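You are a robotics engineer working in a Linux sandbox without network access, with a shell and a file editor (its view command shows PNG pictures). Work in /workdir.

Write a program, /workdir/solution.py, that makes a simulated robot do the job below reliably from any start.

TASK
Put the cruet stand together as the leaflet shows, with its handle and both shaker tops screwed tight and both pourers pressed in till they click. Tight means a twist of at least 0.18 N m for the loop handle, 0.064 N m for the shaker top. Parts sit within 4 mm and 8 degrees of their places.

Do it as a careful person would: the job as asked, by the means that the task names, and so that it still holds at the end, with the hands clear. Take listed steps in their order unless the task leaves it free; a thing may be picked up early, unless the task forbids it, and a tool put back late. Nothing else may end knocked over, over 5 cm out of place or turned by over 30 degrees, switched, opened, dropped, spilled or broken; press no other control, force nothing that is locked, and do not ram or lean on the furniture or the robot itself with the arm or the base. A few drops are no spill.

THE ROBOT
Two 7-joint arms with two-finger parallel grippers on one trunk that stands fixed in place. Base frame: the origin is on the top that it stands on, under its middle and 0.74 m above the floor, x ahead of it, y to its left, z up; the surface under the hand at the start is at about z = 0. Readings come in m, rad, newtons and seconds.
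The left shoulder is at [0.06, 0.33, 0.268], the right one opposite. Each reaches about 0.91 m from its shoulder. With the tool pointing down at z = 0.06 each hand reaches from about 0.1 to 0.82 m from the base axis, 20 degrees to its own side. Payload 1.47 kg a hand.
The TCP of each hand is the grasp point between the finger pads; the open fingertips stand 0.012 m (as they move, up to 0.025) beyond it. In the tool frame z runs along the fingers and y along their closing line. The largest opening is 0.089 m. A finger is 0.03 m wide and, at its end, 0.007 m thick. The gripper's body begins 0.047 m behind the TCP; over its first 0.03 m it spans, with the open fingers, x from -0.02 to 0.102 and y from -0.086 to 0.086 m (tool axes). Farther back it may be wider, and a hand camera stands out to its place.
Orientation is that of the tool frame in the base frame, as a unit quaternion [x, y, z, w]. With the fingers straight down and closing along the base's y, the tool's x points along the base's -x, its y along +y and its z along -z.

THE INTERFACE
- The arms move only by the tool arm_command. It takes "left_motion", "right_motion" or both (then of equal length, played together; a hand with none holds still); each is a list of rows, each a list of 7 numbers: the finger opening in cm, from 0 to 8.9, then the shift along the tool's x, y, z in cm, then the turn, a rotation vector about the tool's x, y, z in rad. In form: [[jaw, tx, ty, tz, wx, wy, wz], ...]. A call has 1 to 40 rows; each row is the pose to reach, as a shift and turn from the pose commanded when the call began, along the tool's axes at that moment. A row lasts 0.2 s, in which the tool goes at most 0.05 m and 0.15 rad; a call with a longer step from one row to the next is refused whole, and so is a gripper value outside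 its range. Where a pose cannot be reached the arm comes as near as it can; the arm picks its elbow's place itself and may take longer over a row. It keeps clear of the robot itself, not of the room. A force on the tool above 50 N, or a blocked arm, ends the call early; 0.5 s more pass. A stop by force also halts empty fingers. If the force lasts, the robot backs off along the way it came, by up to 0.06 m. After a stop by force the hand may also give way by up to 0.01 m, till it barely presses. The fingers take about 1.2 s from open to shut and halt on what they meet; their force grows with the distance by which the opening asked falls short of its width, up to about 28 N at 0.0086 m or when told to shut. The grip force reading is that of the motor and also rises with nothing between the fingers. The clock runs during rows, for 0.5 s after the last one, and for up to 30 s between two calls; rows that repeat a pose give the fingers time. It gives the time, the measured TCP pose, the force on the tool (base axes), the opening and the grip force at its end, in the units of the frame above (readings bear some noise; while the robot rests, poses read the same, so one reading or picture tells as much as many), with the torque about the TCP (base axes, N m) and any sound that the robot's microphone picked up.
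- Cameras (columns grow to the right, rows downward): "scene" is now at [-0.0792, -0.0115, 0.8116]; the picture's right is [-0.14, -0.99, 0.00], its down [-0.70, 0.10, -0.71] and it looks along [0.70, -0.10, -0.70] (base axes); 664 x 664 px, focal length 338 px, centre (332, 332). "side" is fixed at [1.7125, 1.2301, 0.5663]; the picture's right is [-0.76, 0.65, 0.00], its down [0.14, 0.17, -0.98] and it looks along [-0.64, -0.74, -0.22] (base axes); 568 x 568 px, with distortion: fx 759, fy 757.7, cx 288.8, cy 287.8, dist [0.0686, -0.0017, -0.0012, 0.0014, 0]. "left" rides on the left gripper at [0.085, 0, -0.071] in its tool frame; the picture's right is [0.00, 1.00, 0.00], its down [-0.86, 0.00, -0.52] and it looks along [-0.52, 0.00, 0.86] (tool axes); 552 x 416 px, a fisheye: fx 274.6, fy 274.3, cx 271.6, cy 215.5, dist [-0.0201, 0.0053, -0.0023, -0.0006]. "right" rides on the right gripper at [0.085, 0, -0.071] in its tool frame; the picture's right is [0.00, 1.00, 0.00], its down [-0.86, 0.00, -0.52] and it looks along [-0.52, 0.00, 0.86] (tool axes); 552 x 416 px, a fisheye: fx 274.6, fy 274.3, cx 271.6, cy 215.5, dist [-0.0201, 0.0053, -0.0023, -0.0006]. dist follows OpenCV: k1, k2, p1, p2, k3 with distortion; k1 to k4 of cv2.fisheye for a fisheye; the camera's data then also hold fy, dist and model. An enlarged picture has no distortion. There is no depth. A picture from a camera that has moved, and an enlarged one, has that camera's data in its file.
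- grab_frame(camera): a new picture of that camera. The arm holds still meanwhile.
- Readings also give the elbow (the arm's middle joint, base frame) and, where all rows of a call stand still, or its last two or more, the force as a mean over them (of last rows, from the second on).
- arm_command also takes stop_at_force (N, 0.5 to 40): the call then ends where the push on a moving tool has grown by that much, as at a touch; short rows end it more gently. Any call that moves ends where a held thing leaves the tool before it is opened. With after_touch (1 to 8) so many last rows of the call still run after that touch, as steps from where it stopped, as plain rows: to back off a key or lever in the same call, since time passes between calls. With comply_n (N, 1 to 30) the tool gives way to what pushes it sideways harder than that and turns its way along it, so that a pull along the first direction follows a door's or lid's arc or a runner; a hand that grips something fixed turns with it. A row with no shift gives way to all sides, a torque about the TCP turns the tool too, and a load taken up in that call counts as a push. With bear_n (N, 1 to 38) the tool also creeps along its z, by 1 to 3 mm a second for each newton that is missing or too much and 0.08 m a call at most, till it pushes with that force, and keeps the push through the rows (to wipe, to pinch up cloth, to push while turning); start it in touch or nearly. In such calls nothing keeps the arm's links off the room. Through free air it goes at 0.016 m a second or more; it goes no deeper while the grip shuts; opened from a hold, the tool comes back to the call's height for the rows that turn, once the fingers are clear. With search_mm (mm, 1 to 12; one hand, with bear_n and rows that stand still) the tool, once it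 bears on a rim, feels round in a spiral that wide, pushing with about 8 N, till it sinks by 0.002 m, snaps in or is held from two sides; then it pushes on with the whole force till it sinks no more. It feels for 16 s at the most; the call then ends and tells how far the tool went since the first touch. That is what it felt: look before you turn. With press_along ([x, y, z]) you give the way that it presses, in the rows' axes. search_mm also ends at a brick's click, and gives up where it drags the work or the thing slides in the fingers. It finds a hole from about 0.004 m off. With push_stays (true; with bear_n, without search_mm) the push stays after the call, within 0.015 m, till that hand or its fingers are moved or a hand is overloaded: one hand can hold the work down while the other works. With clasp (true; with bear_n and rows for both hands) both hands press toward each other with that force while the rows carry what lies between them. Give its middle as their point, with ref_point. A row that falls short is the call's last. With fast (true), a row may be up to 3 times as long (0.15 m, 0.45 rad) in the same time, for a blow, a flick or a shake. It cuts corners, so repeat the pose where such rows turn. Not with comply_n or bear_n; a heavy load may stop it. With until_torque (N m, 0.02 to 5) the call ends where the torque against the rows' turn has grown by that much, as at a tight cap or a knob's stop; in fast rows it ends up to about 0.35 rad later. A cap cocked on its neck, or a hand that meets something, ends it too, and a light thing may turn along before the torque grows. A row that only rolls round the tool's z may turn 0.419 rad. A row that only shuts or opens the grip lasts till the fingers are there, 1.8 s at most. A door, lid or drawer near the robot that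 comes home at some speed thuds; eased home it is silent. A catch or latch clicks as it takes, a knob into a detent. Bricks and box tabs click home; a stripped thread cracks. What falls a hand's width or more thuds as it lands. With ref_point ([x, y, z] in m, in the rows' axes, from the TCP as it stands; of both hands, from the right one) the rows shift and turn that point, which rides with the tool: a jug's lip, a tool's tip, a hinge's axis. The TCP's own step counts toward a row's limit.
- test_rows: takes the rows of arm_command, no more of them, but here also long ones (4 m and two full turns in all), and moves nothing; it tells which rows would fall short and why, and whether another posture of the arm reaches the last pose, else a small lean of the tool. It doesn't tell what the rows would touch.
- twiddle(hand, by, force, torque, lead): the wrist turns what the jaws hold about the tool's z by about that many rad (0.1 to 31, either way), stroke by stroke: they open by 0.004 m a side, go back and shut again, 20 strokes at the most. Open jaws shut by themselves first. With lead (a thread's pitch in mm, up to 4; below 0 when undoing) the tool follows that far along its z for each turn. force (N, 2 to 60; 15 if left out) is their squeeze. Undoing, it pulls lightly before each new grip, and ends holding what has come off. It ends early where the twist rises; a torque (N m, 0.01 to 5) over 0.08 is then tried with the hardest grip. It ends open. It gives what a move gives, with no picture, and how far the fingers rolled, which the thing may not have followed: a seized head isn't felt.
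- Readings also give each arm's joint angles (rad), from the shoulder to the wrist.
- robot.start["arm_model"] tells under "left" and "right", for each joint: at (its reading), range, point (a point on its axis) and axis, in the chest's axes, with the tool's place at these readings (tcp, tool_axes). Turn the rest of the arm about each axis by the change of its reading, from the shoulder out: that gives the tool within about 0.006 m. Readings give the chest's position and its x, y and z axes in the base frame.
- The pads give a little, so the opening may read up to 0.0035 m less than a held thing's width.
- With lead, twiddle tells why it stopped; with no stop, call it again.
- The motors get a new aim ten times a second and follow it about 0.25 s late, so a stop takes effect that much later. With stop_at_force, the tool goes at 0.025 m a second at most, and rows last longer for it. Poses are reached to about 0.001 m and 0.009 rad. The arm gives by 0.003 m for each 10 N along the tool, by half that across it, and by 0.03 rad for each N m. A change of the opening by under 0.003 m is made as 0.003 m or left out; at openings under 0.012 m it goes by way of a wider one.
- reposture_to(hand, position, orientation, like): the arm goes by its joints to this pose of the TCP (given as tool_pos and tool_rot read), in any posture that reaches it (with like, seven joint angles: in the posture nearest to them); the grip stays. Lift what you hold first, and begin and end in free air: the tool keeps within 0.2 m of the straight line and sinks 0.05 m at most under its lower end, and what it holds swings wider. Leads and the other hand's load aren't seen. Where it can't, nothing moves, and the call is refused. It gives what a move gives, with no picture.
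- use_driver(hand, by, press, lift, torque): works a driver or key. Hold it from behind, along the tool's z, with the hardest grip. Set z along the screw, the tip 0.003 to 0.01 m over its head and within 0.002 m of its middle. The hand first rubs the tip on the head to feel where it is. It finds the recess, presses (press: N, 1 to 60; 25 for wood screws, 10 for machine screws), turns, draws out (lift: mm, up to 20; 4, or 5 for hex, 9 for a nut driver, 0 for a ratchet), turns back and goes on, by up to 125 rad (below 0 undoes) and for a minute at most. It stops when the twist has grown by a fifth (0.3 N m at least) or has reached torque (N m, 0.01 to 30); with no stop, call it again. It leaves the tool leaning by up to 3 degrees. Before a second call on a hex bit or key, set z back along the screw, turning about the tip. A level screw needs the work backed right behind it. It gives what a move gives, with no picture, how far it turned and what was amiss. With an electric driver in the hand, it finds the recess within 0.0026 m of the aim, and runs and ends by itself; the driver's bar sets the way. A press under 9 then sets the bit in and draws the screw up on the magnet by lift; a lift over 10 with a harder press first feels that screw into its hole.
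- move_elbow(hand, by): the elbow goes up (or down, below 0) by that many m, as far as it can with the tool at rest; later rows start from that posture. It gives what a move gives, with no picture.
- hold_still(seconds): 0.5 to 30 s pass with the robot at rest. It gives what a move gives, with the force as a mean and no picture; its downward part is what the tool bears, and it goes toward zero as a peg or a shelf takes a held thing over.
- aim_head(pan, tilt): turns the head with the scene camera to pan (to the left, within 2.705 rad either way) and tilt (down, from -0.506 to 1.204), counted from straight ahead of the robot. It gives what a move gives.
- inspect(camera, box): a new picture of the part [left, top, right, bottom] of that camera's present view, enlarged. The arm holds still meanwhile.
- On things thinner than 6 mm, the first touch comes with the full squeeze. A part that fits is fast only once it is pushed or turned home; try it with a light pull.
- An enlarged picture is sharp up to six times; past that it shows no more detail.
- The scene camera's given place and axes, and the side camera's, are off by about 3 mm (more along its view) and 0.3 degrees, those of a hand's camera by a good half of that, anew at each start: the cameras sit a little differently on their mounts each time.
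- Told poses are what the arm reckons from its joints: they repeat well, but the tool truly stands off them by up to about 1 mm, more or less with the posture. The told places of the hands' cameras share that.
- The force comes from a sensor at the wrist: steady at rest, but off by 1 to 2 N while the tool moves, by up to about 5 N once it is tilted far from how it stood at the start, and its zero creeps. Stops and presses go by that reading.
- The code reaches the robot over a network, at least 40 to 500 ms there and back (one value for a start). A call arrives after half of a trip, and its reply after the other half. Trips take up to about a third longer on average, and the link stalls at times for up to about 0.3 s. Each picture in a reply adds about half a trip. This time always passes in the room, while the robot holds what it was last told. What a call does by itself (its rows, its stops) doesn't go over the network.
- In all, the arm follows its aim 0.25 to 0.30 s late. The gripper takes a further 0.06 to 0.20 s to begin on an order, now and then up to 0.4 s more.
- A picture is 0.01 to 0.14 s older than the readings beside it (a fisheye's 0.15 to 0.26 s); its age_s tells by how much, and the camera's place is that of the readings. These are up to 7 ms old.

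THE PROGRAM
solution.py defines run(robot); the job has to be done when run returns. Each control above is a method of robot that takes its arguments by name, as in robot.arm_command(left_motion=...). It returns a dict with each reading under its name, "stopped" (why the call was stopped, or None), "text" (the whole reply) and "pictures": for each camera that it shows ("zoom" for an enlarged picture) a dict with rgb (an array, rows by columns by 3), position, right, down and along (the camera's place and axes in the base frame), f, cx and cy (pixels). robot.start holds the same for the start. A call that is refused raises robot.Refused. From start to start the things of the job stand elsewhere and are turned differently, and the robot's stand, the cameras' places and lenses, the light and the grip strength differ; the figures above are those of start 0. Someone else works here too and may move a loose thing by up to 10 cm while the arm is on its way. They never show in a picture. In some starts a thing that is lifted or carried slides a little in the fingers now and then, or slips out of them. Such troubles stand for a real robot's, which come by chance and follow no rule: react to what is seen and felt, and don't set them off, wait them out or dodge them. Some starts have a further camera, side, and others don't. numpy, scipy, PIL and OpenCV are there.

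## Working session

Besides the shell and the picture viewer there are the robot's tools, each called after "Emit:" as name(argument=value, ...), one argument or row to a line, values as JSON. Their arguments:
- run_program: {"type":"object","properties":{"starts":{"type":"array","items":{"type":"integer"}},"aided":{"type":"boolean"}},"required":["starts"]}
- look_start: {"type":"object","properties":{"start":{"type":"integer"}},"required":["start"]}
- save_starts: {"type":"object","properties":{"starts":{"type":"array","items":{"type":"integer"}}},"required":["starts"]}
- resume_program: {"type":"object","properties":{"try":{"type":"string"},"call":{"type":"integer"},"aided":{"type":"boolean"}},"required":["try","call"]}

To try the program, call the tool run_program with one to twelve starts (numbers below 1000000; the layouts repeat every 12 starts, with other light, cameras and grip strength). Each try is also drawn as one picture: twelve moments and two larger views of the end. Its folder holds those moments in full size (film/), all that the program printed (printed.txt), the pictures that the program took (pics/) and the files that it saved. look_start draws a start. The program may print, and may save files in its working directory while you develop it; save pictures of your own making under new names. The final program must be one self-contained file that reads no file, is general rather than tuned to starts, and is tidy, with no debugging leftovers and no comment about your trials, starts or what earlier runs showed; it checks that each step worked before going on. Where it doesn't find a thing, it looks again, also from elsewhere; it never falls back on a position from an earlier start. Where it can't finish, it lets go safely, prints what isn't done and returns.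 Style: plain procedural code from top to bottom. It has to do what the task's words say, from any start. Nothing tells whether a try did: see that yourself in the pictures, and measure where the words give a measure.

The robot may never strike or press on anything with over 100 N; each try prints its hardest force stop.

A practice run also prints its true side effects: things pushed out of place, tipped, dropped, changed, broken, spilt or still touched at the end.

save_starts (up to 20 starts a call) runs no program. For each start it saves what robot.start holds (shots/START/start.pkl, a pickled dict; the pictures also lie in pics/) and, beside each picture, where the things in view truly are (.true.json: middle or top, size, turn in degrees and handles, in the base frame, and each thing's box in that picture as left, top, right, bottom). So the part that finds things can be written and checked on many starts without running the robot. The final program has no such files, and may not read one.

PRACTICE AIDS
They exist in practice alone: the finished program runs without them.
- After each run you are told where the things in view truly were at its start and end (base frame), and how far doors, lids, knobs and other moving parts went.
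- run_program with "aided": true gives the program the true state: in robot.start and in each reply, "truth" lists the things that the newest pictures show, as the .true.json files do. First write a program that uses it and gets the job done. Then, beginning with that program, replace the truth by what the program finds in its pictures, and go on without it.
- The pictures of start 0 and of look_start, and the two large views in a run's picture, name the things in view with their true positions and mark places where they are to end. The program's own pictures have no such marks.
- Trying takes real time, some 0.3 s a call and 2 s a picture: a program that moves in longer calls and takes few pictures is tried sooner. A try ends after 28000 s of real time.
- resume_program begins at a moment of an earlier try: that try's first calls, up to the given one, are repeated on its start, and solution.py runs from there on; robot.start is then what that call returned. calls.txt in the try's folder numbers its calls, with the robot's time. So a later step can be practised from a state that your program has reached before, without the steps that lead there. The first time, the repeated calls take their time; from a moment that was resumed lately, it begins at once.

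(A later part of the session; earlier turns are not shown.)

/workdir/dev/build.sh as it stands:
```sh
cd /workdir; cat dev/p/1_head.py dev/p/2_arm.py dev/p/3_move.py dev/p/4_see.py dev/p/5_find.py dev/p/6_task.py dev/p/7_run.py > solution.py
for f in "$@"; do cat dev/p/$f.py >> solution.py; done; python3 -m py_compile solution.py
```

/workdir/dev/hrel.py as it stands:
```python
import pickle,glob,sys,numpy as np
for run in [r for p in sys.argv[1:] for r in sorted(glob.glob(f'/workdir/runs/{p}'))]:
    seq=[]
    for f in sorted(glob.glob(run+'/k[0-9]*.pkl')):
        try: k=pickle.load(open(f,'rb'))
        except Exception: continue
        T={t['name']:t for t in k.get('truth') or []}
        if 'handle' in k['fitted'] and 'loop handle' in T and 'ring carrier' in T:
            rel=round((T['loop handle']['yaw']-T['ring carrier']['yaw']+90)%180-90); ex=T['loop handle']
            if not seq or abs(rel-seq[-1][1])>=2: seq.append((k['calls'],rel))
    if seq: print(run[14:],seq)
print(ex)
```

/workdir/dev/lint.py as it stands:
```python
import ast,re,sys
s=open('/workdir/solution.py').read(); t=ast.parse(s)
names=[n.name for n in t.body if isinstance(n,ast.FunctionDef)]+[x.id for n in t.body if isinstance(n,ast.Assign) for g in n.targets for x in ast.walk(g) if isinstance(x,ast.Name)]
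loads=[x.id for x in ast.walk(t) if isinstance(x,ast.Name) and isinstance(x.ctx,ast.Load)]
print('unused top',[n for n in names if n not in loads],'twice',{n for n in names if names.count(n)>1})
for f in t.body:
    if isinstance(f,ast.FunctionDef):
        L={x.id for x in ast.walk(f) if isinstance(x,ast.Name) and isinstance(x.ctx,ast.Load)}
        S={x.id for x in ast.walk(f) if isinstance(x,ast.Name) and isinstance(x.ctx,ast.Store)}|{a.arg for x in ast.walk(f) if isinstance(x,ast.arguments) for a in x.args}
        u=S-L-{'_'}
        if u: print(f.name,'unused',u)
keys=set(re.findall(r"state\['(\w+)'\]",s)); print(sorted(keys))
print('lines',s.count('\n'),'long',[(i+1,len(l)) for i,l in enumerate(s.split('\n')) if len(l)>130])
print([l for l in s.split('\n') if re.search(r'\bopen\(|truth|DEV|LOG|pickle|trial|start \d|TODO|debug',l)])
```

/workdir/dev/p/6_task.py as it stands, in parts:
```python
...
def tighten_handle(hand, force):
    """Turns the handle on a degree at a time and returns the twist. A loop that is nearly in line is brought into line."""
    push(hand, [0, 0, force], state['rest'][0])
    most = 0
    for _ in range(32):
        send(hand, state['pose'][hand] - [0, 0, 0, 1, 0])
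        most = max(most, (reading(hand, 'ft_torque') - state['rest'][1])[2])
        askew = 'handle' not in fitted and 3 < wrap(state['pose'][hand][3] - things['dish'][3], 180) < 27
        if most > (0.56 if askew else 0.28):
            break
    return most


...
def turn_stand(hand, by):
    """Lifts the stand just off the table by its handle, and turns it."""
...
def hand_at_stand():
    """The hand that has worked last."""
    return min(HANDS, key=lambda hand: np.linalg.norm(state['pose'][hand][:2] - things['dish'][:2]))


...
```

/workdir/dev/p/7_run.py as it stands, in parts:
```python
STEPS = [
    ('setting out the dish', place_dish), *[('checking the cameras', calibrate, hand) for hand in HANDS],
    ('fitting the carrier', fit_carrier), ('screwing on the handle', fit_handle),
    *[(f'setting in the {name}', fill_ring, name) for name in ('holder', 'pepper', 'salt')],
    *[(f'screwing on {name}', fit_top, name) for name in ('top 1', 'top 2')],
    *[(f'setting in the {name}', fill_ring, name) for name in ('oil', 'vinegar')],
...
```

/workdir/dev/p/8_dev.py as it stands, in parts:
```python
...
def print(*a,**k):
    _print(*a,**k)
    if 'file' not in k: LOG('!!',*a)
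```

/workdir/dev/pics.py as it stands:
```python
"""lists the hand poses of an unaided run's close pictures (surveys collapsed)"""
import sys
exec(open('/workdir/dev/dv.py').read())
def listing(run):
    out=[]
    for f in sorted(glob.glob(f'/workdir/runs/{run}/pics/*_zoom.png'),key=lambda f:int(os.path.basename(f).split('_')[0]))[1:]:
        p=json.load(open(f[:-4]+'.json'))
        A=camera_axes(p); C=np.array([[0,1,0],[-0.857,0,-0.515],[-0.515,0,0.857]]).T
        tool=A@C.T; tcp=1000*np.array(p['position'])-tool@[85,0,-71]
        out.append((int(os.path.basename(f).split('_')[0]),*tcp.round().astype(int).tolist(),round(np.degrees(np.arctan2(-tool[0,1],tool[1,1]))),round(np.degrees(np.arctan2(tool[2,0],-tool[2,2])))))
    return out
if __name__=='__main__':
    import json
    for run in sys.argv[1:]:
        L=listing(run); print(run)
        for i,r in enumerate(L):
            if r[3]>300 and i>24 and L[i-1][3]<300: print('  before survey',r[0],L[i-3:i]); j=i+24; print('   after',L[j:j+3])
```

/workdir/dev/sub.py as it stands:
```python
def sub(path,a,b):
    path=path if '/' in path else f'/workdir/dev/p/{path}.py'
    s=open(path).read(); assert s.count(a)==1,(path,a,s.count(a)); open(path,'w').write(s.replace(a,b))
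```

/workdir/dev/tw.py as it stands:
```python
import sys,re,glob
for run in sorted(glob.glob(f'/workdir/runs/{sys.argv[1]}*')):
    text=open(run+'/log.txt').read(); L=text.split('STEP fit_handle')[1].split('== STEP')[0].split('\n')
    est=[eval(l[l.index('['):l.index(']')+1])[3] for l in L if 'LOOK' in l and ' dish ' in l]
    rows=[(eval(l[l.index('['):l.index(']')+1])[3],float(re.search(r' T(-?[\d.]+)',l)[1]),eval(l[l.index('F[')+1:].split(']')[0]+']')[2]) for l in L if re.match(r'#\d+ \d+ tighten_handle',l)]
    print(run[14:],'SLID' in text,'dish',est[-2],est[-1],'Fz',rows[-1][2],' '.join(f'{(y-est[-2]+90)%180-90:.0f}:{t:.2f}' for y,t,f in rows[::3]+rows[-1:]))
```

Emit:
run_program(
  starts=[175,176,177,178,179,184],
)

```text
start 175: the program ran to its end; ended at 1112 s after 600 calls; force stops 0; side effects: none; picture: runs/076_start175/film.png
truly, at the start (base frame, m): cruet stand dish middle [0.516, 0.134, 0.044], turned 83.0 degrees; ring carrier middle [0.42, -0.179, 0.038], turned 88.0 degrees; oil cruet middle [0.577, -0.13, 0.059], turned 88.0 degrees; vinegar cruet middle [0.397, 0.355, 0.059], turned 90.0 degrees; salt shaker middle [0.497, 0.355, 0.035], turned 90.0 degrees; pepper shaker middle [0.573, -0.21, 0.035], turned 88.0 degrees; toothpick holder middle [0.587, 0.35, 0.038], turned 90.0 degrees; loop handle middle [0.511, -0.283, 0.052], turned 88.0 degrees; pourer middle [0.411, 0.452, 0.016], turned -83.0 degrees; pourer middle [0.496, 0.588, 0.012], turned 29.0 degrees; shaker top middle [0.535, 0.417, 0.013], turned -179.0 degrees; shaker top middle [0.472, 0.435, 0.013], turned 14.0 degrees; right cruet tray middle [0.497, 0.425, 0.008], turned 90.0 degrees; cruet leaflet middle [0.176, -0.006, 0.133],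 turned 93.0 degrees; left cruet tray middle [0.474, -0.201, 0.01], turned 88.0 degrees
truly, at the end (base frame, m): cruet stand dish middle [0.501, 0.069, 0.044], turned 39.0 degrees; ring carrier middle [0.507, 0.073, 0.04], turned 128.0 degrees; oil cruet middle [0.5, 0.021, 0.061], turned 138.0 degrees; vinegar cruet middle [0.456, 0.077, 0.061], turned 81.0 degrees; salt shaker middle [0.549, 0.047, 0.037], turned -31.0 degrees; pepper shaker middle [0.493, 0.12, 0.037], turned 176.0 degrees; toothpick holder middle [0.541, 0.1, 0.04], turned 119.0 degrees; loop handle middle [0.501, 0.069, 0.122], turned -41.0 degrees; pourer middle [0.5, 0.021, 0.131], turned -79.0 degrees; pourer middle [0.456, 0.077, 0.131], turned -131.0 degrees; shaker top middle [0.493, 0.12, 0.065], turned -30.0 degrees; shaker top middle [0.549, 0.047, 0.065], turned 133.0 degrees; right cruet tray middle [0.497, 0.425, 0.008], turned 90.0 degrees; red staff t-shirt middle [0.463, 0.737, 0.044], its own corners (two of the hem, then the upper outer ends) [[0.472, 0.642, 0.005], [0.444, 0.747, 0.002], [0.592, 0.656, 0.012], [0.403, 0.667, 0.001]], the middle of its top edge [0.495, 0.848, 0.005], 12% lying open; left cruet tray middle [0.474, -0.201, 0.01], turned 88.0 degrees
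The cruet stand is together.

start 176: the program ran to its end; ended at 1119 s after 631 calls; force stops 0; side effects: none; picture: runs/076_start176/film.png
truly, at the start (base frame, m): cruet stand dish middle [0.613, -0.135, 0.044], turned 176.0 degrees; ring carrier middle [0.492, -0.409, 0.038], turned 91.0 degrees; oil cruet middle [0.646, -0.353, 0.059], turned 91.0 degrees; vinegar cruet middle [0.447, 0.105, 0.059], turned 90.0 degrees; salt shaker middle [0.547, 0.105, 0.035], turned 90.0 degrees; pepper shaker middle [0.647, -0.433, 0.035], turned 91.0 degrees; toothpick holder middle [0.637, 0.1, 0.038], turned 90.0 degrees; loop handle middle [0.588, -0.508, 0.052], turned 91.0 degrees; pourer middle [0.629, 0.316, 0.015], turned 66.0 degrees; pourer middle [0.481, 0.153, 0.016], turned 159.0 degrees; shaker top middle [0.584, 0.162, 0.013], turned 5.0 degrees; shaker top middle [0.553, 0.342, 0.009], turned 46.0 degrees; right cruet tray middle [0.547, 0.175, 0.008], turned 90.0 degrees; cruet leaflet middle [0.223, -0.028, 0.133], turned 100.0 degrees; red staff t-shirt middle [0.512, 0.487, 0.044], its own corners (two of the hem, then the upper outer ends) [[0.521, 0.393, 0.005], [0.493, 0.497, 0.002], [0.642, 0.406, 0.012], [0.453, 0.417, 0.001]], the middle of its top edge [0.545, 0.598, 0.005], 12% lying open
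truly, at the end (base frame, m): cruet stand dish middle [0.504, -0.1, 0.044], turned -131.0 degrees; ring carrier middle [0.498, -0.095, 0.04], turned -131.0 degrees; oil cruet middle [0.551, -0.093, 0.061], turned 100.0 degrees; vinegar cruet middle [0.503, -0.146, 0.061], turned 49.0 degrees; salt shaker middle [0.515, -0.048, 0.037], turned 59.0 degrees; pepper shaker middle [0.452, -0.119, 0.037], turned -102.0 degrees; toothpick holder middle [0.466, -0.067, 0.04], turned 179.0 degrees; loop handle middle [0.504, -0.1, 0.122], turned -128.0 degrees; pourer middle [0.551, -0.093, 0.131], turned 38.0 degrees; pourer middle [0.503, -0.146, 0.131], turned -131.0 degrees; shaker top middle [0.452, -0.119, 0.065], turned -68.0 degrees; shaker top middle [0.515, -0.048, 0.065], turned 124.0 degrees; red staff t-shirt middle [0.512, 0.487, 0.044], its own corners (two of the hem, then the upper outer ends) [[0.521, 0.393, 0.005], [0.493, 0.497, 0.002], [0.642, 0.406, 0.012], [0.453, 0.417, 0.001]], the middle of its top edge [0.545, 0.598, 0.005], 12% lying open; left cruet tray middle [0.547, -0.429, 0.01], turned 91.0 degrees
The cruet stand is together.

start 177: the program ran to its end; ended at 1235 s after 726 calls; force stops 0; side effects: none; picture: runs/076_start177/film.png
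truly, at the start (base frame, m): cruet stand dish middle [0.589, -0.125, 0.044], turned -151.0 degrees; ring carrier middle [0.476, -0.408, 0.038], turned 87.0 degrees; oil cruet middle [0.633, -0.362, 0.059], turned 87.0 degrees; vinegar cruet middle [0.463, 0.1, 0.059], turned 90.0 degrees; salt shaker middle [0.563, 0.099, 0.035], turned 90.0 degrees; pepper shaker middle [0.629, -0.442, 0.035], turned 87.0 degrees; toothpick holder middle [0.653, 0.093, 0.038], turned 90.0 degrees; loop handle middle [0.565, -0.513, 0.052], turned 87.0 degrees; pourer middle [0.527, 0.221, 0.016], turned -136.0 degrees; pourer middle [0.449, 0.319, 0.014], turned 109.0 degrees; shaker top middle [0.624, 0.272, 0.013], turned 17.0 degrees; shaker top middle [0.58, 0.18, 0.013], turned 35.0 degrees; cruet leaflet middle [0.231, -0.037, 0.133], turned 98.0 degrees; right cruet tray middle [0.563, 0.169, 0.008], turned 90.0 degrees; left cruet tray middle [0.529, -0.431, 0.01], turned 87.0 degrees
truly, at the end (base frame, m): cruet stand dish middle [0.492, -0.102, 0.044], turned -132.0 degrees; ring carrier middle [0.486, -0.096, 0.04], turned -132.0 degrees; oil cruet middle [0.539, -0.094, 0.061], turned 99.0 degrees; vinegar cruet middle [0.49, -0.148, 0.061], turned 49.0 degrees; salt shaker middle [0.505, -0.05, 0.037], turned -79.0 degrees; pepper shaker middle [0.44, -0.118, 0.037], turned -73.0 degrees; toothpick holder middle [0.455, -0.067, 0.04], turned 156.0 degrees; loop handle middle [0.492, -0.102, 0.122], turned -129.0 degrees; pourer middle [0.539, -0.094, 0.131], turned 60.0 degrees; pourer middle [0.49, -0.148, 0.131], turned -108.0 degrees; shaker top middle [0.505, -0.05, 0.065], turned 128.0 degrees; shaker top middle [0.44, -0.118, 0.065], turned 96.0 degrees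; red staff t-shirt middle [0.512, 0.487, 0.044], its own corners (two of the hem, then the upper outer ends) [[0.521, 0.393, 0.005], [0.493, 0.497, 0.002], [0.642, 0.406, 0.012], [0.453, 0.417, 0.001]], the middle of its top edge [0.545, 0.598, 0.005], 12% lying open; left cruet tray middle [0.529, -0.431, 0.01], turned 87.0 degrees
Mishap: the dish is not where it should be.
The cruet stand is together.

start 178: the program ran to its end; ended at 1354 s after 708 calls; force stops 0; side effects: none; picture: runs/076_start178/film.png
truly, at the start (base frame, m): cruet stand dish middle [0.637, -0.096, 0.044], turned 179.0 degrees; ring carrier middle [0.498, -0.452, 0.038], turned 80.0 degrees; oil cruet middle [0.659, -0.424, 0.059], turned 80.0 degrees; vinegar cruet middle [0.456, 0.109, 0.059], turned 87.0 degrees; salt shaker middle [0.556, 0.104, 0.035], turned 87.0 degrees; pepper shaker middle [0.646, -0.503, 0.035], turned 80.0 degrees; toothpick holder middle [0.646, 0.095, 0.038], turned 87.0 degrees; loop handle middle [0.574, -0.566, 0.052], turned 80.0 degrees; pourer middle [0.459, 0.224, 0.016], turned -68.0 degrees; pourer middle [0.51, 0.162, 0.016], turned 151.0 degrees; shaker top middle [0.583, 0.154, 0.013], turned 40.0 degrees; shaker top middle [0.664, 0.19, 0.013], turned 177.0 degrees; cruet leaflet middle [0.232, -0.117, 0.133], turned 92.0 degrees; right cruet tray middle [0.56, 0.174, 0.008], turned 87.0 degrees; red staff t-shirt middle [0.513, 0.487, 0.044], its own corners (two of the hem, then the upper outer ends) [[0.521, 0.392, 0.005], [0.494, 0.497, 0.002], [0.642, 0.406, 0.012], [0.453, 0.417, 0.001]], the middle of its top edge [0.545, 0.597, 0.005], 12% lying open; left cruet tray middle [0.548, -0.481, 0.01],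 turned 80.0 degrees
truly, at the end (base frame, m): cruet stand dish middle [0.503, -0.102, 0.044], turned -111.0 degrees; ring carrier middle [0.496, -0.1, 0.04], turned -111.0 degrees; oil cruet middle [0.544, -0.079, 0.061], turned 120.0 degrees; vinegar cruet middle [0.519, -0.147, 0.061], turned 67.0 degrees; salt shaker middle [0.495, -0.05, 0.037], turned -5.0 degrees; pepper shaker middle [0.462, -0.138, 0.037], turned -58.0 degrees; toothpick holder middle [0.455, -0.084, 0.04], turned -44.0 degrees; loop handle middle [0.503, -0.102, 0.122], turned -107.0 degrees; pourer middle [0.519, -0.147, 0.131], turned -89.0 degrees; pourer middle [0.544, -0.079, 0.131], turned 39.0 degrees; shaker top middle [0.495, -0.05, 0.065], turned 108.0 degrees; shaker top middle [0.462, -0.138, 0.065], turned 100.0 degrees; red staff t-shirt middle [0.513, 0.487, 0.044], its own corners (two of the hem, then the upper outer ends) [[0.521, 0.392, 0.005], [0.494, 0.497, 0.002], [0.642, 0.406, 0.012], [0.453, 0.417, 0.001]], the middle of its top edge [0.545, 0.597, 0.005], 12% lying open; left cruet tray middle [0.548, -0.481, 0.01], turned 80.0 degrees
Mishap: the fingers did not get hold of the carrier.
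The cruet stand is together.

start 179: the program ran to its end; ended at 1227 s after 701 calls; force stops 0; side effects: none; picture: runs/076_start179/film.png
truly, at the start (base frame, m): cruet stand dish middle [0.524, -0.066, 0.044], turned 64.0 degrees; ring carrier middle [0.431, -0.323, 0.038], turned 92.0 degrees; oil cruet middle [0.583, -0.263, 0.059], turned 92.0 degrees; vinegar cruet middle [0.397, 0.255, 0.059], turned 90.0 degrees; salt shaker middle [0.497, 0.255, 0.035], turned 90.0 degrees; pepper shaker middle [0.586, -0.343, 0.035], turned 92.0 degrees; toothpick holder middle [0.587, 0.25, 0.038], turned 90.0 degrees; loop handle middle [0.528, -0.42, 0.052], turned 92.0 degrees; pourer middle [0.514, 0.468, 0.014], turned 93.0 degrees; pourer middle [0.442, 0.425, 0.016], turned -75.0 degrees; shaker top middle [0.478, 0.334, 0.013], turned 153.0 degrees; shaker top middle [0.401, 0.365, 0.013], turned -43.0 degrees; cruet leaflet middle [0.164, 0.015, 0.133], turned 88.0 degrees; right cruet tray middle [0.497, 0.325, 0.008], turned 90.0 degrees; left cruet tray middle [0.486, -0.341, 0.01], turned 92.0 degrees; red staff t-shirt middle [0.463, 0.637, 0.044], its own corners (two of the hem, then the upper outer ends) [[0.472, 0.542, 0.005], [0.444, 0.647, 0.002], [0.592, 0.556, 0.012], [0.403, 0.567, 0.001]], the middle of its top edge [0.495, 0.748, 0.005], 12% lying open
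truly, at the end (base frame, m): cruet stand dish middle [0.502, 0.009, 0.044], turned 99.0 degrees; ring carrier middle [0.501, 0.018, 0.04], turned -171.0 degrees; oil cruet middle [0.544, -0.014, 0.061], turned 23.0 degrees; vinegar cruet middle [0.471, -0.025, 0.061], turned -29.0 degrees; salt shaker middle [0.544, 0.044, 0.037], turned 47.0 degrees; pepper shaker middle [0.451, 0.028, 0.037], turned -109.0 degrees; toothpick holder middle [0.495, 0.059, 0.04], turned -102.0 degrees; loop handle middle [0.502, 0.009, 0.122], turned -167.0 degrees; pourer middle [0.544, -0.014, 0.131], turned 149.0 degrees; pourer middle [0.471, -0.025, 0.131], turned -137.0 degrees; shaker top middle [0.451, 0.028, 0.065], turned -37.0 degrees; shaker top middle [0.544, 0.044, 0.065], turned -165.0 degrees; red staff t-shirt middle [0.463, 0.637, 0.044], its own corners (two of the hem, then the upper outer ends) [[0.472, 0.542, 0.005], [0.444, 0.647, 0.002], [0.592, 0.556, 0.012], [0.403, 0.567, 0.001]], the middle of its top edge [0.495, 0.748, 0.005], 12% lying open; left cruet tray middle [0.486, -0.341, 0.01], turned 92.0 degrees; right cruet tray middle [0.497, 0.325, 0.008], turned 90.0 degrees
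The cruet stand is together.

start 184: the program ran to its end; ended at 1185 s after 629 calls; force stops 0; side effects: none; picture: runs/076_start184/film.png
truly, at the start (base frame, m): cruet stand dish middle [0.627, -0.084, 0.044], turned -78.0 degrees; ring carrier middle [0.467, -0.416, 0.038], turned 93.0 degrees; oil cruet middle [0.619, -0.353, 0.059], turned 93.0 degrees; vinegar cruet middle [0.447, 0.105, 0.059], turned 90.0 degrees; salt shaker middle [0.547, 0.105, 0.035], turned 90.0 degrees; pepper shaker middle [0.623, -0.433, 0.035], turned 93.0 degrees; toothpick holder middle [0.637, 0.1, 0.038], turned 90.0 degrees; loop handle middle [0.566, -0.511, 0.052], turned 93.0 degrees; pourer middle [0.485, 0.283, 0.016], turned -39.0 degrees; pourer middle [0.657, 0.176, 0.016], turned 58.0 degrees; shaker top middle [0.591, 0.345, 0.009], turned -152.0 degrees; shaker top middle [0.556, 0.157, 0.013], turned -49.0 degrees; cruet leaflet middle [0.219, -0.264, 0.133], turned 91.0 degrees; right cruet tray middle [0.547, 0.175, 0.008], turned 90.0 degrees
truly, at the end (base frame, m): cruet stand dish middle [0.504, -0.103, 0.044], turned -21.0 degrees; ring carrier middle [0.497, -0.099, 0.04], turned -112.0 degrees; oil cruet middle [0.546, -0.08, 0.061], turned 120.0 degrees; vinegar cruet middle [0.52, -0.147, 0.061], turned 69.0 degrees; salt shaker middle [0.497, -0.05, 0.037], turned 82.0 degrees; pepper shaker middle [0.462, -0.137, 0.037], turned -56.0 degrees; toothpick holder middle [0.456, -0.083, 0.04], turned -162.0 degrees; loop handle middle [0.504, -0.103, 0.122], turned -108.0 degrees; pourer middle [0.52, -0.147, 0.131], turned -90.0 degrees; pourer middle [0.546, -0.08, 0.131], turned 36.0 degrees; shaker top middle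 [0.497, -0.05, 0.065], turned -40.0 degrees; shaker top middle [0.462, -0.137, 0.065], turned -37.0 degrees; red staff t-shirt middle [0.512, 0.487, 0.044], its own corners (two of the hem, then the upper outer ends) [[0.521, 0.393, 0.005], [0.493, 0.497, 0.002], [0.642, 0.406, 0.012], [0.453, 0.417, 0.001]], the middle of its top edge [0.545, 0.598, 0.005], 12% lying open; left cruet tray middle [0.523, -0.433, 0.01], turned 93.0 degrees; cruet leaflet middle [0.219, -0.264, 0.133], turned 91.0 degrees
The cruet stand is together.
```

```bash
cd /workdir; md5sum solution.py; python3 - <<'E'
import sys,json; sys.argv=['x']
exec(open('/workdir/dev/pics.py').read().split("if __name__")[0].replace("round(np.degrees(np.arctan2(-tool[0,1],tool[1,1])))","round(float(np.degrees(np.arctan2(-tool[0,1],tool[1,1]))),1)"))
for run in ('076_start175','076_start176','075_start172'):
    L=listing(run); print(run,[r for r in L if r[3]<300][8:23])
E
for r in 076_start175 076_start176; do awk 'NR>1{printf "%s:%.1f%s ", $1,$2-p,($4=="inspect"?"I":"")} {p=$2}' runs/$r/calls.txt | tr ' ' '\n' | sed -n '98,205p' | tr '\n' ' '; echo; echo; done
```

```text
71195860209a7552a7c2f4ca82c1e93d  solution.py
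076_start175 [(96, 501, 68, 150, -28.0, 0), (101, 412, -180, 132, 177.9, 0), (104, 411, -178, 127, 177.4, 0), (111, 502, 70, 185, -80.2, 0), (112, 502, 70, 185, -80.2, 0), (126, 502, 69, 135, -80.2, 0), (128, 510, -284, 141, 177.5, 0), (130, 511, -283, 136, 175.5, 0), (138, 502, 71, 211, -143.4, 0), (139, 502, 71, 212, -143.4, 0), (144, 501, 70, 213, -143.3, 0), (147, 501, 69, 215, -143.3, 0), (149, 501, 70, 209, -143.3, 0), (233, 501, 70, 210, -160.3, 0), (239, 588, 351, 128, 180.0, -30)]
076_start176 [(97, 501, -100, 150, -42.2, 0), (100, 482, -409, 132, -179.8, 0), (102, 485, -408, 127, -179.7, 0), (109, 501, -99, 187, -79.8, 0), (110, 501, -99, 187, -79.9, 0), (117, 502, -99, 135, -79.9, 0), (122, 586, -509, 140, -178.2, 0), (124, 589, -507, 135, 178.5, 0), (132, 502, -100, 213, -143.3, 0), (133, 502, -99, 213, -143.3, 0), (139, 502, -99, 214, -142.8, 0), (141, 501, -99, 215, -142.8, 0), (143, 501, -100, 209, -143.3, 0), (232, 502, -99, 210, -165.7, 0), (238, 635, 100, 128, -140.3, -30)]
075_start172 [(94, 500, -101, 150, -42.3, 0), (99, 460, -418, 132, -177.0, 0), (101, 459, -417, 128, -177.0, 0), (108, 500, -101, 186, -80.1, 0), (109, 500, -101, 186, -80.1, 0), (116, 500, -102, 134, -79.7, 0), (119, 567, -514, 140, -174.9, 0), (121, 567, -511, 134, -177.7, 0), (128, 500, -101, 212, -142.6, 0), (129, 500, -101, 212, -142.6, 0), (135, 501, -100, 214, -142.5, 0), (137, 501, -100, 214, -142.5, 0), (139, 500, -102, 209, -142.5, 0), (230, 499, -101, 210, -165.7, 0), (236, 641, 100, 127, 90.0, -30)]
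99:1.3 100:1.0 101:6.5 102:1.5 103:1.6 104:0.2I 105:4.5 106:0.1I 107:1.3 108:0.1I 109:3.4 110:2.3 111:1.9 112:2.3 113:4.1 114:0.1I 115:0.3I 116:1.2 117:5.9 118:1.7 119:1.7 120:0.1I 121:1.3 122:0.2I 123:1.2 124:0.2I 125:1.2 126:2.3 127:1.9 128:1.0 129:3.1 130:1.1 131:1.8 132:2.5 133:2.1 134:1.0 135:6.7 136:1.1 137:2.0 138:2.5 139:2.1 140:1.0 141:5.9 142:1.1 143:1.8 144:2.5 145:2.2 146:1.1 147:5.8 148:1.1 149:2.1 150:2.4 151:2.1 152:1.1 153:7.4 154:1.1 155:1.8 156:2.5 157:2.1 158:1.1 159:6.3 160:1.1 161:1.8 162:2.5 163:2.0 164:1.1 165:6.2 166:1.1 167:1.9 168:2.5 169:2.0 170:1.1 171:7.4 172:1.1 173:2.0 174:2.5 175:2.2 176:1.1 177:3.8 178:1.3 179:1.2 180:1.1 181:0.9 182:0.8 183:0.9 184:0.8 185:0.9 186:0.9 187:0.8 188:0.9 189:0.8 190:0.9 191:0.9 192:0.9 193:0.8 194:0.9 195:0.8 196:1.9 197:1.5 198:1.9 199:0.2I 200:5.6 201:1.3 202:1.0 203:3.3 204:0.2I 205:1.2 206:0.1I 

99:2.1 100:1.3 101:4.7 102:0.1I 103:1.2 104:0.0I 105:3.4 106:2.3 107:1.8 108:2.3 109:4.7 110:1.0 111:0.1I 112:0.1I 113:1.3 114:5.8 115:2.1 116:1.8 117:0.1I 118:1.2 119:0.1I 120:1.2 121:0.0I 122:1.2 123:2.3 124:1.8 125:1.1 126:4.2 127:1.1 128:2.0 129:2.5 130:2.2 131:1.0 132:5.5 133:1.0 134:1.9 135:2.4 136:2.1 137:1.0 138:6.2 139:1.1 140:2.0 141:2.5 142:2.2 143:1.1 144:6.2 145:1.0 146:2.1 147:2.4 148:2.3 149:1.0 150:6.3 151:1.0 152:2.1 153:2.4 154:2.1 155:1.0 156:6.6 157:1.1 158:2.0 159:2.5 160:2.2 161:1.0 162:5.9 163:1.0 164:2.3 165:2.4 166:2.3 167:1.0 168:5.5 169:1.0 170:1.8 171:2.5 172:2.0 173:1.1 174:3.4 175:1.3 176:1.0 177:1.1 178:0.8 179:0.9 180:0.8 181:0.9 182:0.8 183:0.9 184:0.8 185:0.8 186:0.9 187:0.8 188:0.9 189:0.8 190:0.9 191:0.8 192:0.8 193:0.9 194:0.8 195:0.9 196:1.1 197:1.9 198:1.4 199:1.9 200:0.0I 201:4.7 202:1.0 203:1.9 204:1.3 205:3.6 206:0.1I 
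```

```bash
cd /workdir; for r in 065_start135 065_start137 074_start138 074_start134; do echo == $r; awk '/STEP fit_handle/{f=1} /STEP fill_ring/{f=0} f' runs/$r/log.txt | sed -e 's/ \[[-0-9.]*, [-0-9.]*, [-0-9.]*, [-0-9.]*, [-0-9.]*, [-0-9.]*, [-0-9.]*\]//' -e 's/, /,/g' -e 's/\.0\b//g' -e 's/^ *//' | grep -E 'INHAND|LOWER|FEEL|lower<|deliver<insert|LOOK.*handle|Mishap' | cut -c1-135; done
```

```text
== 065_start135
LOOK k021 handle [544.9,-597.6,4,-1.1,0] rate 0.49 moved 2.9 ERR [1.9,1.4,0] true yaw 181 tilt 0
LOOK k022 handle [545,-597.6,4,-1.7,0] rate 0.48 moved 0.1 ERR [2,1.4,0] true yaw 181 tilt 0
INHAND k023 handle shift [-0,0.1,-0] rate 0.59 ERR [-1.1,0.3,-0.2] true yaw -60 tilt 1
#110 220 lower<lower r [501,-99,211.5,-150,0] F[0.2,-0.2,-1.2] T-0.01 w8.1
#111 226 lower<lower r [500.7,-99.9,153.5,-150,0.3] F[-0.9,-0.8,0.2] T0 w8.1 stopped in row 26 (right hand): TOUCH
LOWER short -0.2 aside [0.8,0.9]
LOOK k025 handle [501.5,-99.3,78,120.4,0] rate 0.43 moved 0.7 ERR [0.5,0.7,0] true yaw -60 tilt 0
== 065_start137
LOOK k021 handle [579.6,-548.8,4,192,0] rate 0.54 moved 3.6 ERR [2.6,-0.8,0] true yaw 188 tilt 0
LOOK k022 handle [579.9,-548.8,4,192.8,0] rate 0.40 moved 0.2 ERR [2.9,-0.8,0] true yaw 188 tilt 0
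INHAND k023 handle shift [0,0.3,0] rate 0.65 ERR [1.5,0.4,-0.1] true yaw -60 tilt 1
#109 212 lower<lower r [499.1,-109.4,211.1,-150,-0.1] F[-0.2,0.2,-1] T0 w8
#110 218 lower<lower r [500.5,-109.8,153.5,-150.1,-0.3] F[0.4,0.4,0.1] T0 w8 stopped in row 26 (right hand): TOUCH
LOWER short -0.3 aside [-1.5,0.6]
LOOK k025 handle [500.2,-110.1,78,-61.8,0] rate 0.60 moved 0.8 ERR [1.2,-0.1,0] true yaw -60 tilt 0
== 074_start138
LOOK k021 handle [514.8,-435.5,4,167.8,0] rate 0.44 moved 1.3 ERR [0.8,0.5,0] true yaw 171 tilt 0
LOOK k022 handle [514.5,-435.8,4,170.1,0] rate 0.44 moved 0.4 ERR [0.5,0.2,0] true yaw 171 tilt 0
INHAND k023 handle shift [-0,0.4,-0] rate 0.46 ERR [-0,-0.5,23.5] true yaw -53 tilt 0
#120 230 lower<lower r [499.5,10.6,211.9,-143.2,0] F[0.5,0.6,-1.8] T-0.02 w7.9
#121 234 lower<lower r [498.9,10.2,177.8,-143.2,0.1] F[-0.5,-0.1,-0.4] T-0.01 w7.6 stopped in row 16 (right hand): TOUCH
LOWER short 23.9 aside [0.5,0.4]
FEEL calls 76 [0.3,4.2,25]
#198 351 deliver<insert r [501.4,7.5,178.9,-143.2,0.1] F[-0.2,0.3,0.2] T0.01 w7.9 stopped in row 3 (right hand): TOUCH
LOOK k025 handle [499.1,12.7,78,-52.2,0] rate 0.47 moved 2.2 ERR [8.1,5.7,0] true yaw -54 tilt 0
== 074_start134
LOOK k021 handle [555,-551.4,4,173.6,0] rate 0.47 moved 0.3 ERR [1,0.6,0] true yaw 176 tilt 0
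LOOK k022 handle [554.9,-551.5,4,173.8,0] rate 0.47 moved 0.2 ERR [0.9,0.5,0] true yaw 176 tilt 0
INHAND k023 handle shift [-0,-0.9,-0] rate 0.55 ERR [-1.1,0.9,24] true yaw -52 tilt 1
#108 198 lower<lower r [497.6,-101.3,210.9,-142.6,-0.3] F[0.1,0,-1.1] T0.01 w7.6
#109 202 lower<lower r [497.1,-100.5,177.4,-142.6,-0.3] F[-0.1,0.1,0.3] T0 w7.6 stopped in row 16 (right hand): TOUCH
LOWER short 24 aside [0.2,-0.5]
FEEL calls 70 [1.1,2.4,24.6]
#180 302 deliver<insert r [497.7,-103,177.8,-142.4,-0.7] F[-0.2,0.5,0.7] T0.01 w8 stopped in row 3 (right hand): TOUCH
LOOK k025 handle [496.4,-101.8,78,-53.8,0] rate 0.51 moved 2.2 ERR [-0.6,0.2,0] true yaw -53 tilt 0
```

```bash
cd /workdir; python3 - <<'E'
exec(open('/workdir/dev/sub.py').read())
sub('6_task',"(0.56 if askew else 0.28)","(0.7 if askew else 0.28)")
E
cat > dev/p/9_late.py <<'E'


# ---- practice: the thread comes tight 11 degrees early
_seat=seat_pose
def seat_pose(name): return _seat(name)+[0,0,0,11*(name=='handle'),0]
def spin():
    turn_stand(hand_at_stand(),40); turn_stand(hand_at_stand(),-40)
STEPS[5:]=[('spin',spin)]
E
bash dev/build.sh 8_dev 9_late
```

```text
(no output)
```

Emit:
run_program(
  starts=[175,172,133,134],
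  aided=true,
)

```text
start 175: the program ran to its end; ended at 423 s after 230 calls; force stops 0; side effects: none; picture: runs/077_start175/film.png
truly, at the start (base frame, m): cruet stand dish middle [0.516, 0.134, 0.044], turned 83.0 degrees; ring carrier middle [0.42, -0.179, 0.038], turned 88.0 degrees; oil cruet middle [0.577, -0.13, 0.059], turned 88.0 degrees; vinegar cruet middle [0.397, 0.355, 0.059], turned 90.0 degrees; salt shaker middle [0.497, 0.355, 0.035], turned 90.0 degrees; pepper shaker middle [0.573, -0.21, 0.035], turned 88.0 degrees; toothpick holder middle [0.587, 0.35, 0.038], turned 90.0 degrees; loop handle middle [0.511, -0.283, 0.052], turned 88.0 degrees; pourer middle [0.411, 0.452, 0.016], turned -83.0 degrees; pourer middle [0.496, 0.588, 0.012], turned 29.0 degrees; shaker top middle [0.535, 0.417, 0.013], turned -179.0 degrees; shaker top middle [0.472, 0.435, 0.013], turned 14.0 degrees; right cruet tray middle [0.497, 0.425, 0.008], turned 90.0 degrees; cruet leaflet middle [0.176, -0.006, 0.133], turned 93.0 degrees; left cruet tray middle [0.474, -0.201, 0.01], turned 88.0 degrees
truly, at the end (base frame, m): cruet stand dish middle [0.5, 0.071, 0.044], turned 100.0 degrees; ring carrier middle [0.499, 0.079, 0.04], turned -171.0 degrees; oil cruet middle [0.577, -0.13, 0.059], turned 88.0 degrees; vinegar cruet middle [0.397, 0.355, 0.059], turned 90.0 degrees; salt shaker middle [0.497, 0.355, 0.035], turned 90.0 degrees; pepper shaker middle [0.573, -0.21, 0.035], turned 88.0 degrees; toothpick holder middle [0.587, 0.35, 0.038], turned 90.0 degrees; loop handle middle [0.5, 0.071, 0.122], turned 37.0 degrees; pourer middle [0.411, 0.452, 0.016], turned -83.0 degrees; pourer middle [0.496, 0.588,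 0.012], turned 29.0 degrees; shaker top middle [0.535, 0.417, 0.013], turned -179.0 degrees; shaker top middle [0.472, 0.435, 0.013], turned 14.0 degrees; right cruet tray middle [0.497, 0.425, 0.008], turned 90.0 degrees; red staff t-shirt middle [0.463, 0.737, 0.044], its own corners (two of the hem, then the upper outer ends) [[0.472, 0.642, 0.005], [0.444, 0.747, 0.002], [0.592, 0.656, 0.012], [0.403, 0.667, 0.001]], the middle of its top edge [0.495, 0.848, 0.005], 12% lying open; left cruet tray middle [0.474, -0.201, 0.01], turned 88.0 degrees
The cruet stand is together.

start 172: the program ran to its end; ended at 405 s after 240 calls; force stops 0; side effects: none; picture: runs/077_start172/film.png
truly, at the start (base frame, m): cruet stand dish middle [0.627, -0.085, 0.044], turned -78.0 degrees; ring carrier middle [0.467, -0.416, 0.038], turned 93.0 degrees; oil cruet middle [0.619, -0.354, 0.059], turned 93.0 degrees; vinegar cruet middle [0.447, 0.105, 0.059], turned 90.0 degrees; salt shaker middle [0.547, 0.105, 0.035], turned 90.0 degrees; pepper shaker middle [0.622, -0.434, 0.035], turned 93.0 degrees; toothpick holder middle [0.637, 0.1, 0.038], turned 90.0 degrees; loop handle middle [0.566, -0.511, 0.052], turned 93.0 degrees; pourer middle [0.485, 0.283, 0.016], turned -39.0 degrees; pourer middle [0.657, 0.176, 0.016], turned 58.0 degrees; shaker top middle [0.592, 0.344, 0.009], turned -152.0 degrees; shaker top middle [0.556, 0.157, 0.013], turned -49.0 degrees; cruet leaflet middle [0.219, -0.264, 0.133], turned 91.0 degrees; right cruet tray middle [0.547, 0.175, 0.008], turned 90.0 degrees; left cruet tray middle [0.522, -0.434, 0.01], turned 93.0 degrees; red staff t-shirt middle [0.513, 0.487, 0.044], its own corners (two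 of the hem, then the upper outer ends) [[0.521, 0.392, 0.005], [0.494, 0.497, 0.002], [0.642, 0.406, 0.012], [0.453, 0.417, 0.001]], the middle of its top edge [0.545, 0.597, 0.005], 12% lying open
truly, at the end (base frame, m): cruet stand dish middle [0.499, -0.101, 0.044], turned -81.0 degrees; ring carrier middle [0.498, -0.093, 0.04], turned -171.0 degrees; oil cruet middle [0.619, -0.354, 0.059], turned 93.0 degrees; vinegar cruet middle [0.447, 0.105, 0.059], turned 90.0 degrees; salt shaker middle [0.547, 0.105, 0.035], turned 90.0 degrees; pepper shaker middle [0.623, -0.434, 0.035], turned 93.0 degrees; toothpick holder middle [0.637, 0.1, 0.038], turned 90.0 degrees; loop handle middle [0.499, -0.101, 0.122], turned -166.0 degrees; pourer middle [0.485, 0.283, 0.016], turned -39.0 degrees; pourer middle [0.657, 0.176, 0.016], turned 58.0 degrees; shaker top middle [0.592, 0.344, 0.009], turned -152.0 degrees; shaker top middle [0.556, 0.157, 0.013], turned -49.0 degrees; red staff t-shirt middle [0.513, 0.487, 0.044], its own corners (two of the hem, then the upper outer ends) [[0.521, 0.392, 0.005], [0.494, 0.497, 0.002], [0.642, 0.406, 0.012], [0.453, 0.417, 0.001]], the middle of its top edge [0.545, 0.597, 0.005], 12% lying open; left cruet tray middle [0.522, -0.434, 0.01], turned 93.0 degrees; cruet leaflet middle [0.219, -0.264, 0.133], turned 91.0 degrees
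The cruet stand is together.

start 133: the program ran to its end; ended at 417 s after 231 calls; force stops 0; side effects: none; picture: runs/077_start133/film.png
truly, at the start (base frame, m): cruet stand dish middle [0.516, 0.138, 0.044], turned 177.0 degrees; ring carrier middle [0.425, -0.17, 0.038], turned 99.0 degrees; oil cruet middle [0.569, -0.092, 0.059], turned 99.0 degrees; vinegar cruet middle [0.411, 0.348, 0.059], turned 90.0 degrees; salt shaker middle [0.511, 0.349, 0.035], turned 90.0 degrees; pepper shaker middle [0.581, -0.171, 0.035], turned 99.0 degrees; toothpick holder middle [0.601, 0.344, 0.038], turned 90.0 degrees; loop handle middle [0.533, -0.254, 0.052], turned 99.0 degrees; pourer middle [0.417, 0.42, 0.016], turned 71.0 degrees; pourer middle [0.606, 0.579, 0.012], turned 175.0 degrees; shaker top middle [0.495, 0.446, 0.013], turned 137.0 degrees; shaker top middle [0.565, 0.394, 0.013], turned 75.0 degrees; right cruet tray middle [0.511, 0.419, 0.008], turned 90.0 degrees; cruet leaflet middle [0.169, 0.005, 0.133], turned 89.0 degrees; left cruet tray middle [0.482, -0.181, 0.01], turned 99.0 degrees; red staff t-shirt middle [0.463, 0.737, 0.044], its own corners (two of the hem, then the upper outer ends) [[0.472, 0.642, 0.005], [0.444, 0.747, 0.002], [0.592, 0.656, 0.012], [0.403, 0.667, 0.001]], the middle of its top edge [0.495, 0.848, 0.005], 12% lying open
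truly, at the end (base frame, m): cruet stand dish middle [0.498, 0.1, 0.044], turned -172.0 degrees; ring carrier middle [0.497, 0.108, 0.04], turned -172.0 degrees; oil cruet middle [0.569, -0.092, 0.059], turned 99.0 degrees; vinegar cruet middle [0.411, 0.348, 0.059], turned 90.0 degrees; salt shaker middle [0.511, 0.349, 0.035], turned 90.0 degrees; pepper shaker middle [0.581, -0.171, 0.035], turned 99.0 degrees; toothpick holder middle [0.601, 0.344, 0.038], turned 90.0 degrees; loop handle middle [0.498, 0.1, 0.122], turned 14.0 degrees; pourer middle [0.417, 0.42, 0.016], turned 71.0 degrees; pourer middle [0.606, 0.579, 0.012], turned 175.0 degrees; shaker top middle [0.495, 0.446, 0.013], turned 137.0 degrees; shaker top middle [0.565, 0.394, 0.013], turned 75.0 degrees; right cruet tray middle [0.511, 0.419, 0.008], turned 90.0 degrees; red staff t-shirt middle [0.463, 0.737, 0.044], its own corners (two of the hem, then the upper outer ends) [[0.472, 0.642, 0.005], [0.444, 0.747, 0.002], [0.592, 0.656, 0.012], [0.403, 0.667, 0.001]], the middle of its top edge [0.495, 0.848, 0.005], 12% lying open; left cruet tray middle [0.482, -0.181, 0.01], turned 99.0 degrees
The cruet stand is together.

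start 134: the program ran to its end; ended at 411 s after 240 calls; force stops 0; side effects: none; picture: runs/077_start134/film.png
truly, at the start (base frame, m): cruet stand dish middle [0.638, -0.126, 0.044], turned -172.0 degrees; ring carrier middle [0.466, -0.446, 0.038], turned 86.0 degrees; oil cruet middle [0.624, -0.401, 0.059], turned 86.0 degrees; vinegar cruet middle [0.447, 0.105, 0.059], turned 90.0 degrees; salt shaker middle [0.547, 0.105, 0.035], turned 90.0 degrees; pepper shaker middle [0.619, -0.481, 0.035], turned 86.0 degrees; toothpick holder middle [0.637, 0.1, 0.038], turned 90.0 degrees; loop handle middle [0.554, -0.552, 0.052], turned 86.0 degrees; pourer middle [0.598, 0.222, 0.016], turned -60.0 degrees; pourer middle [0.594, 0.294, 0.017], turned -76.0 degrees; shaker top middle [0.491, 0.182, 0.013], turned -74.0 degrees; shaker top middle [0.505, 0.341, 0.009], turned 60.0 degrees; cruet leaflet middle [0.223, -0.061, 0.133], turned 90.0 degrees; right cruet tray middle [0.547, 0.175, 0.008], turned 90.0 degrees; red staff t-shirt middle [0.513, 0.487, 0.044], its own corners (two of the hem, then the upper outer ends) [[0.521, 0.392, 0.005], [0.494, 0.497, 0.002], [0.642, 0.406, 0.012], [0.453, 0.417, 0.001]], the middle of its top edge [0.545, 0.597, 0.005], 12% lying open
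truly, at the end (base frame, m): cruet stand dish middle [0.499, -0.101, 0.044], turned -171.0 degrees; ring carrier middle [0.497, -0.093, 0.04], turned -172.0 degrees; oil cruet middle [0.624, -0.401, 0.059], turned 86.0 degrees; vinegar cruet middle [0.447, 0.105, 0.059], turned 90.0 degrees; salt shaker middle [0.547, 0.105, 0.035], turned 90.0 degrees; pepper shaker middle [0.619, -0.481, 0.035], turned 86.0 degrees; toothpick holder middle [0.637, 0.1, 0.038], turned 90.0 degrees; loop handle middle [0.499, -0.101, 0.122], turned -166.0 degrees; pourer middle [0.598, 0.222, 0.016], turned -60.0 degrees; pourer middle [0.594, 0.294, 0.017], turned -76.0 degrees; shaker top middle [0.491, 0.182, 0.013], turned -74.0 degrees; shaker top middle [0.505, 0.341, 0.009], turned 60.0 degrees; red staff t-shirt middle [0.513, 0.487, 0.044], its own corners (two of the hem, then the upper outer ends) [[0.521, 0.392, 0.005], [0.494, 0.497, 0.002], [0.642, 0.406, 0.012], [0.453, 0.417, 0.001]], the middle of its top edge [0.545, 0.597, 0.005], 12% lying open; left cruet tray middle [0.519, -0.469, 0.01], turned 86.0 degrees
The cruet stand is together.
```

```bash
cd /workdir; bash dev/build.sh; python3 dev/tw.py 077; python3 dev/hrel.py '077*' | head -4; grep -h -i -E 'heard|crack' runs/077*/log.txt | sed 's/.*heard/heard/' | sort | uniq -c; for r in runs/077*; do grep -E '^#[0-9]+ [0-9]+ tighten_handle<fit' $r/log.txt | tail -1 | cut -c1-110; done
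```

```text
077_start133 False dish -170.0 -170.5 Fz 10.6 30:0.15 27:0.18 24:0.24 21:0.30 18:0.31 15:0.43 12:0.48 10:0.52 7:0.63 5:0.69
077_start134 False dish -169.9 -170.5 Fz 9.0 31:0.13 28:0.17 25:0.22 22:0.24 19:0.31 16:0.39 14:0.45 11:0.51 8:0.54 5:0.67 4:0.61
077_start172 False dish -169.9 -170.6 Fz 8.3 29:0.14 26:0.18 23:0.24 20:0.27 18:0.33 14:0.39 12:0.44 9:0.50 6:0.57 4:0.61
077_start175 False dish -169.9 -170.5 Fz 10.0 34:0.19 31:0.25 30:0.26
077_start133 [(198, 7)]
077_start134 [(205, 6)]
077_start172 [(205, 6)]
077_start175 [(193, 31), (214, 28)]
#192 356 tighten_handle<fit_handle r [497.7, 99.9, 149.6, -165.2, 0.3] F[-2.0, -2.6, 10.6] T0.69 w8.5 [0.9, 0.
#199 353 tighten_handle<fit_handle r [498.3, -100.7, 149.8, -165.9, 0.2] F[0.1, -0.9, 9.0] T0.61 w8.4 [0.47, 0
#199 349 tighten_handle<fit_handle r [500.2, -99.9, 149.8, -165.8, 0.2] F[-1.1, -1.1, 8.3] T0.61 w8.4 [0.57, 0
#187 360 tighten_handle<fit_handle r [499.7, 71.0, 149.5, -139.5, 0.6] F[-0.5, -0.5, 10.0] T0.26 w8.0 [0.75, 0
```

```bash
cd /workdir; bash dev/build.sh; python3 dev/lint.py; cp solution.py dev/sol_078.py; wc -l solution.py; diff dev/sol_076.py solution.py
```

```text
unused top [] twice set()
['aim', 'cloth', 'doubts', 'failed', 'fallen', 'held', 'jaw', 'lens', 'loose', 'model', 'opening', 'pose', 'reply', 'rest', 'robot', 'site', 'snapped', 'sunk', 'turned']
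lines 1653 long []
[]
1653 solution.py
1308c1308
<         if most > (0.56 if askew else 0.28):
---
>         if most > (0.7 if askew else 0.28):
```

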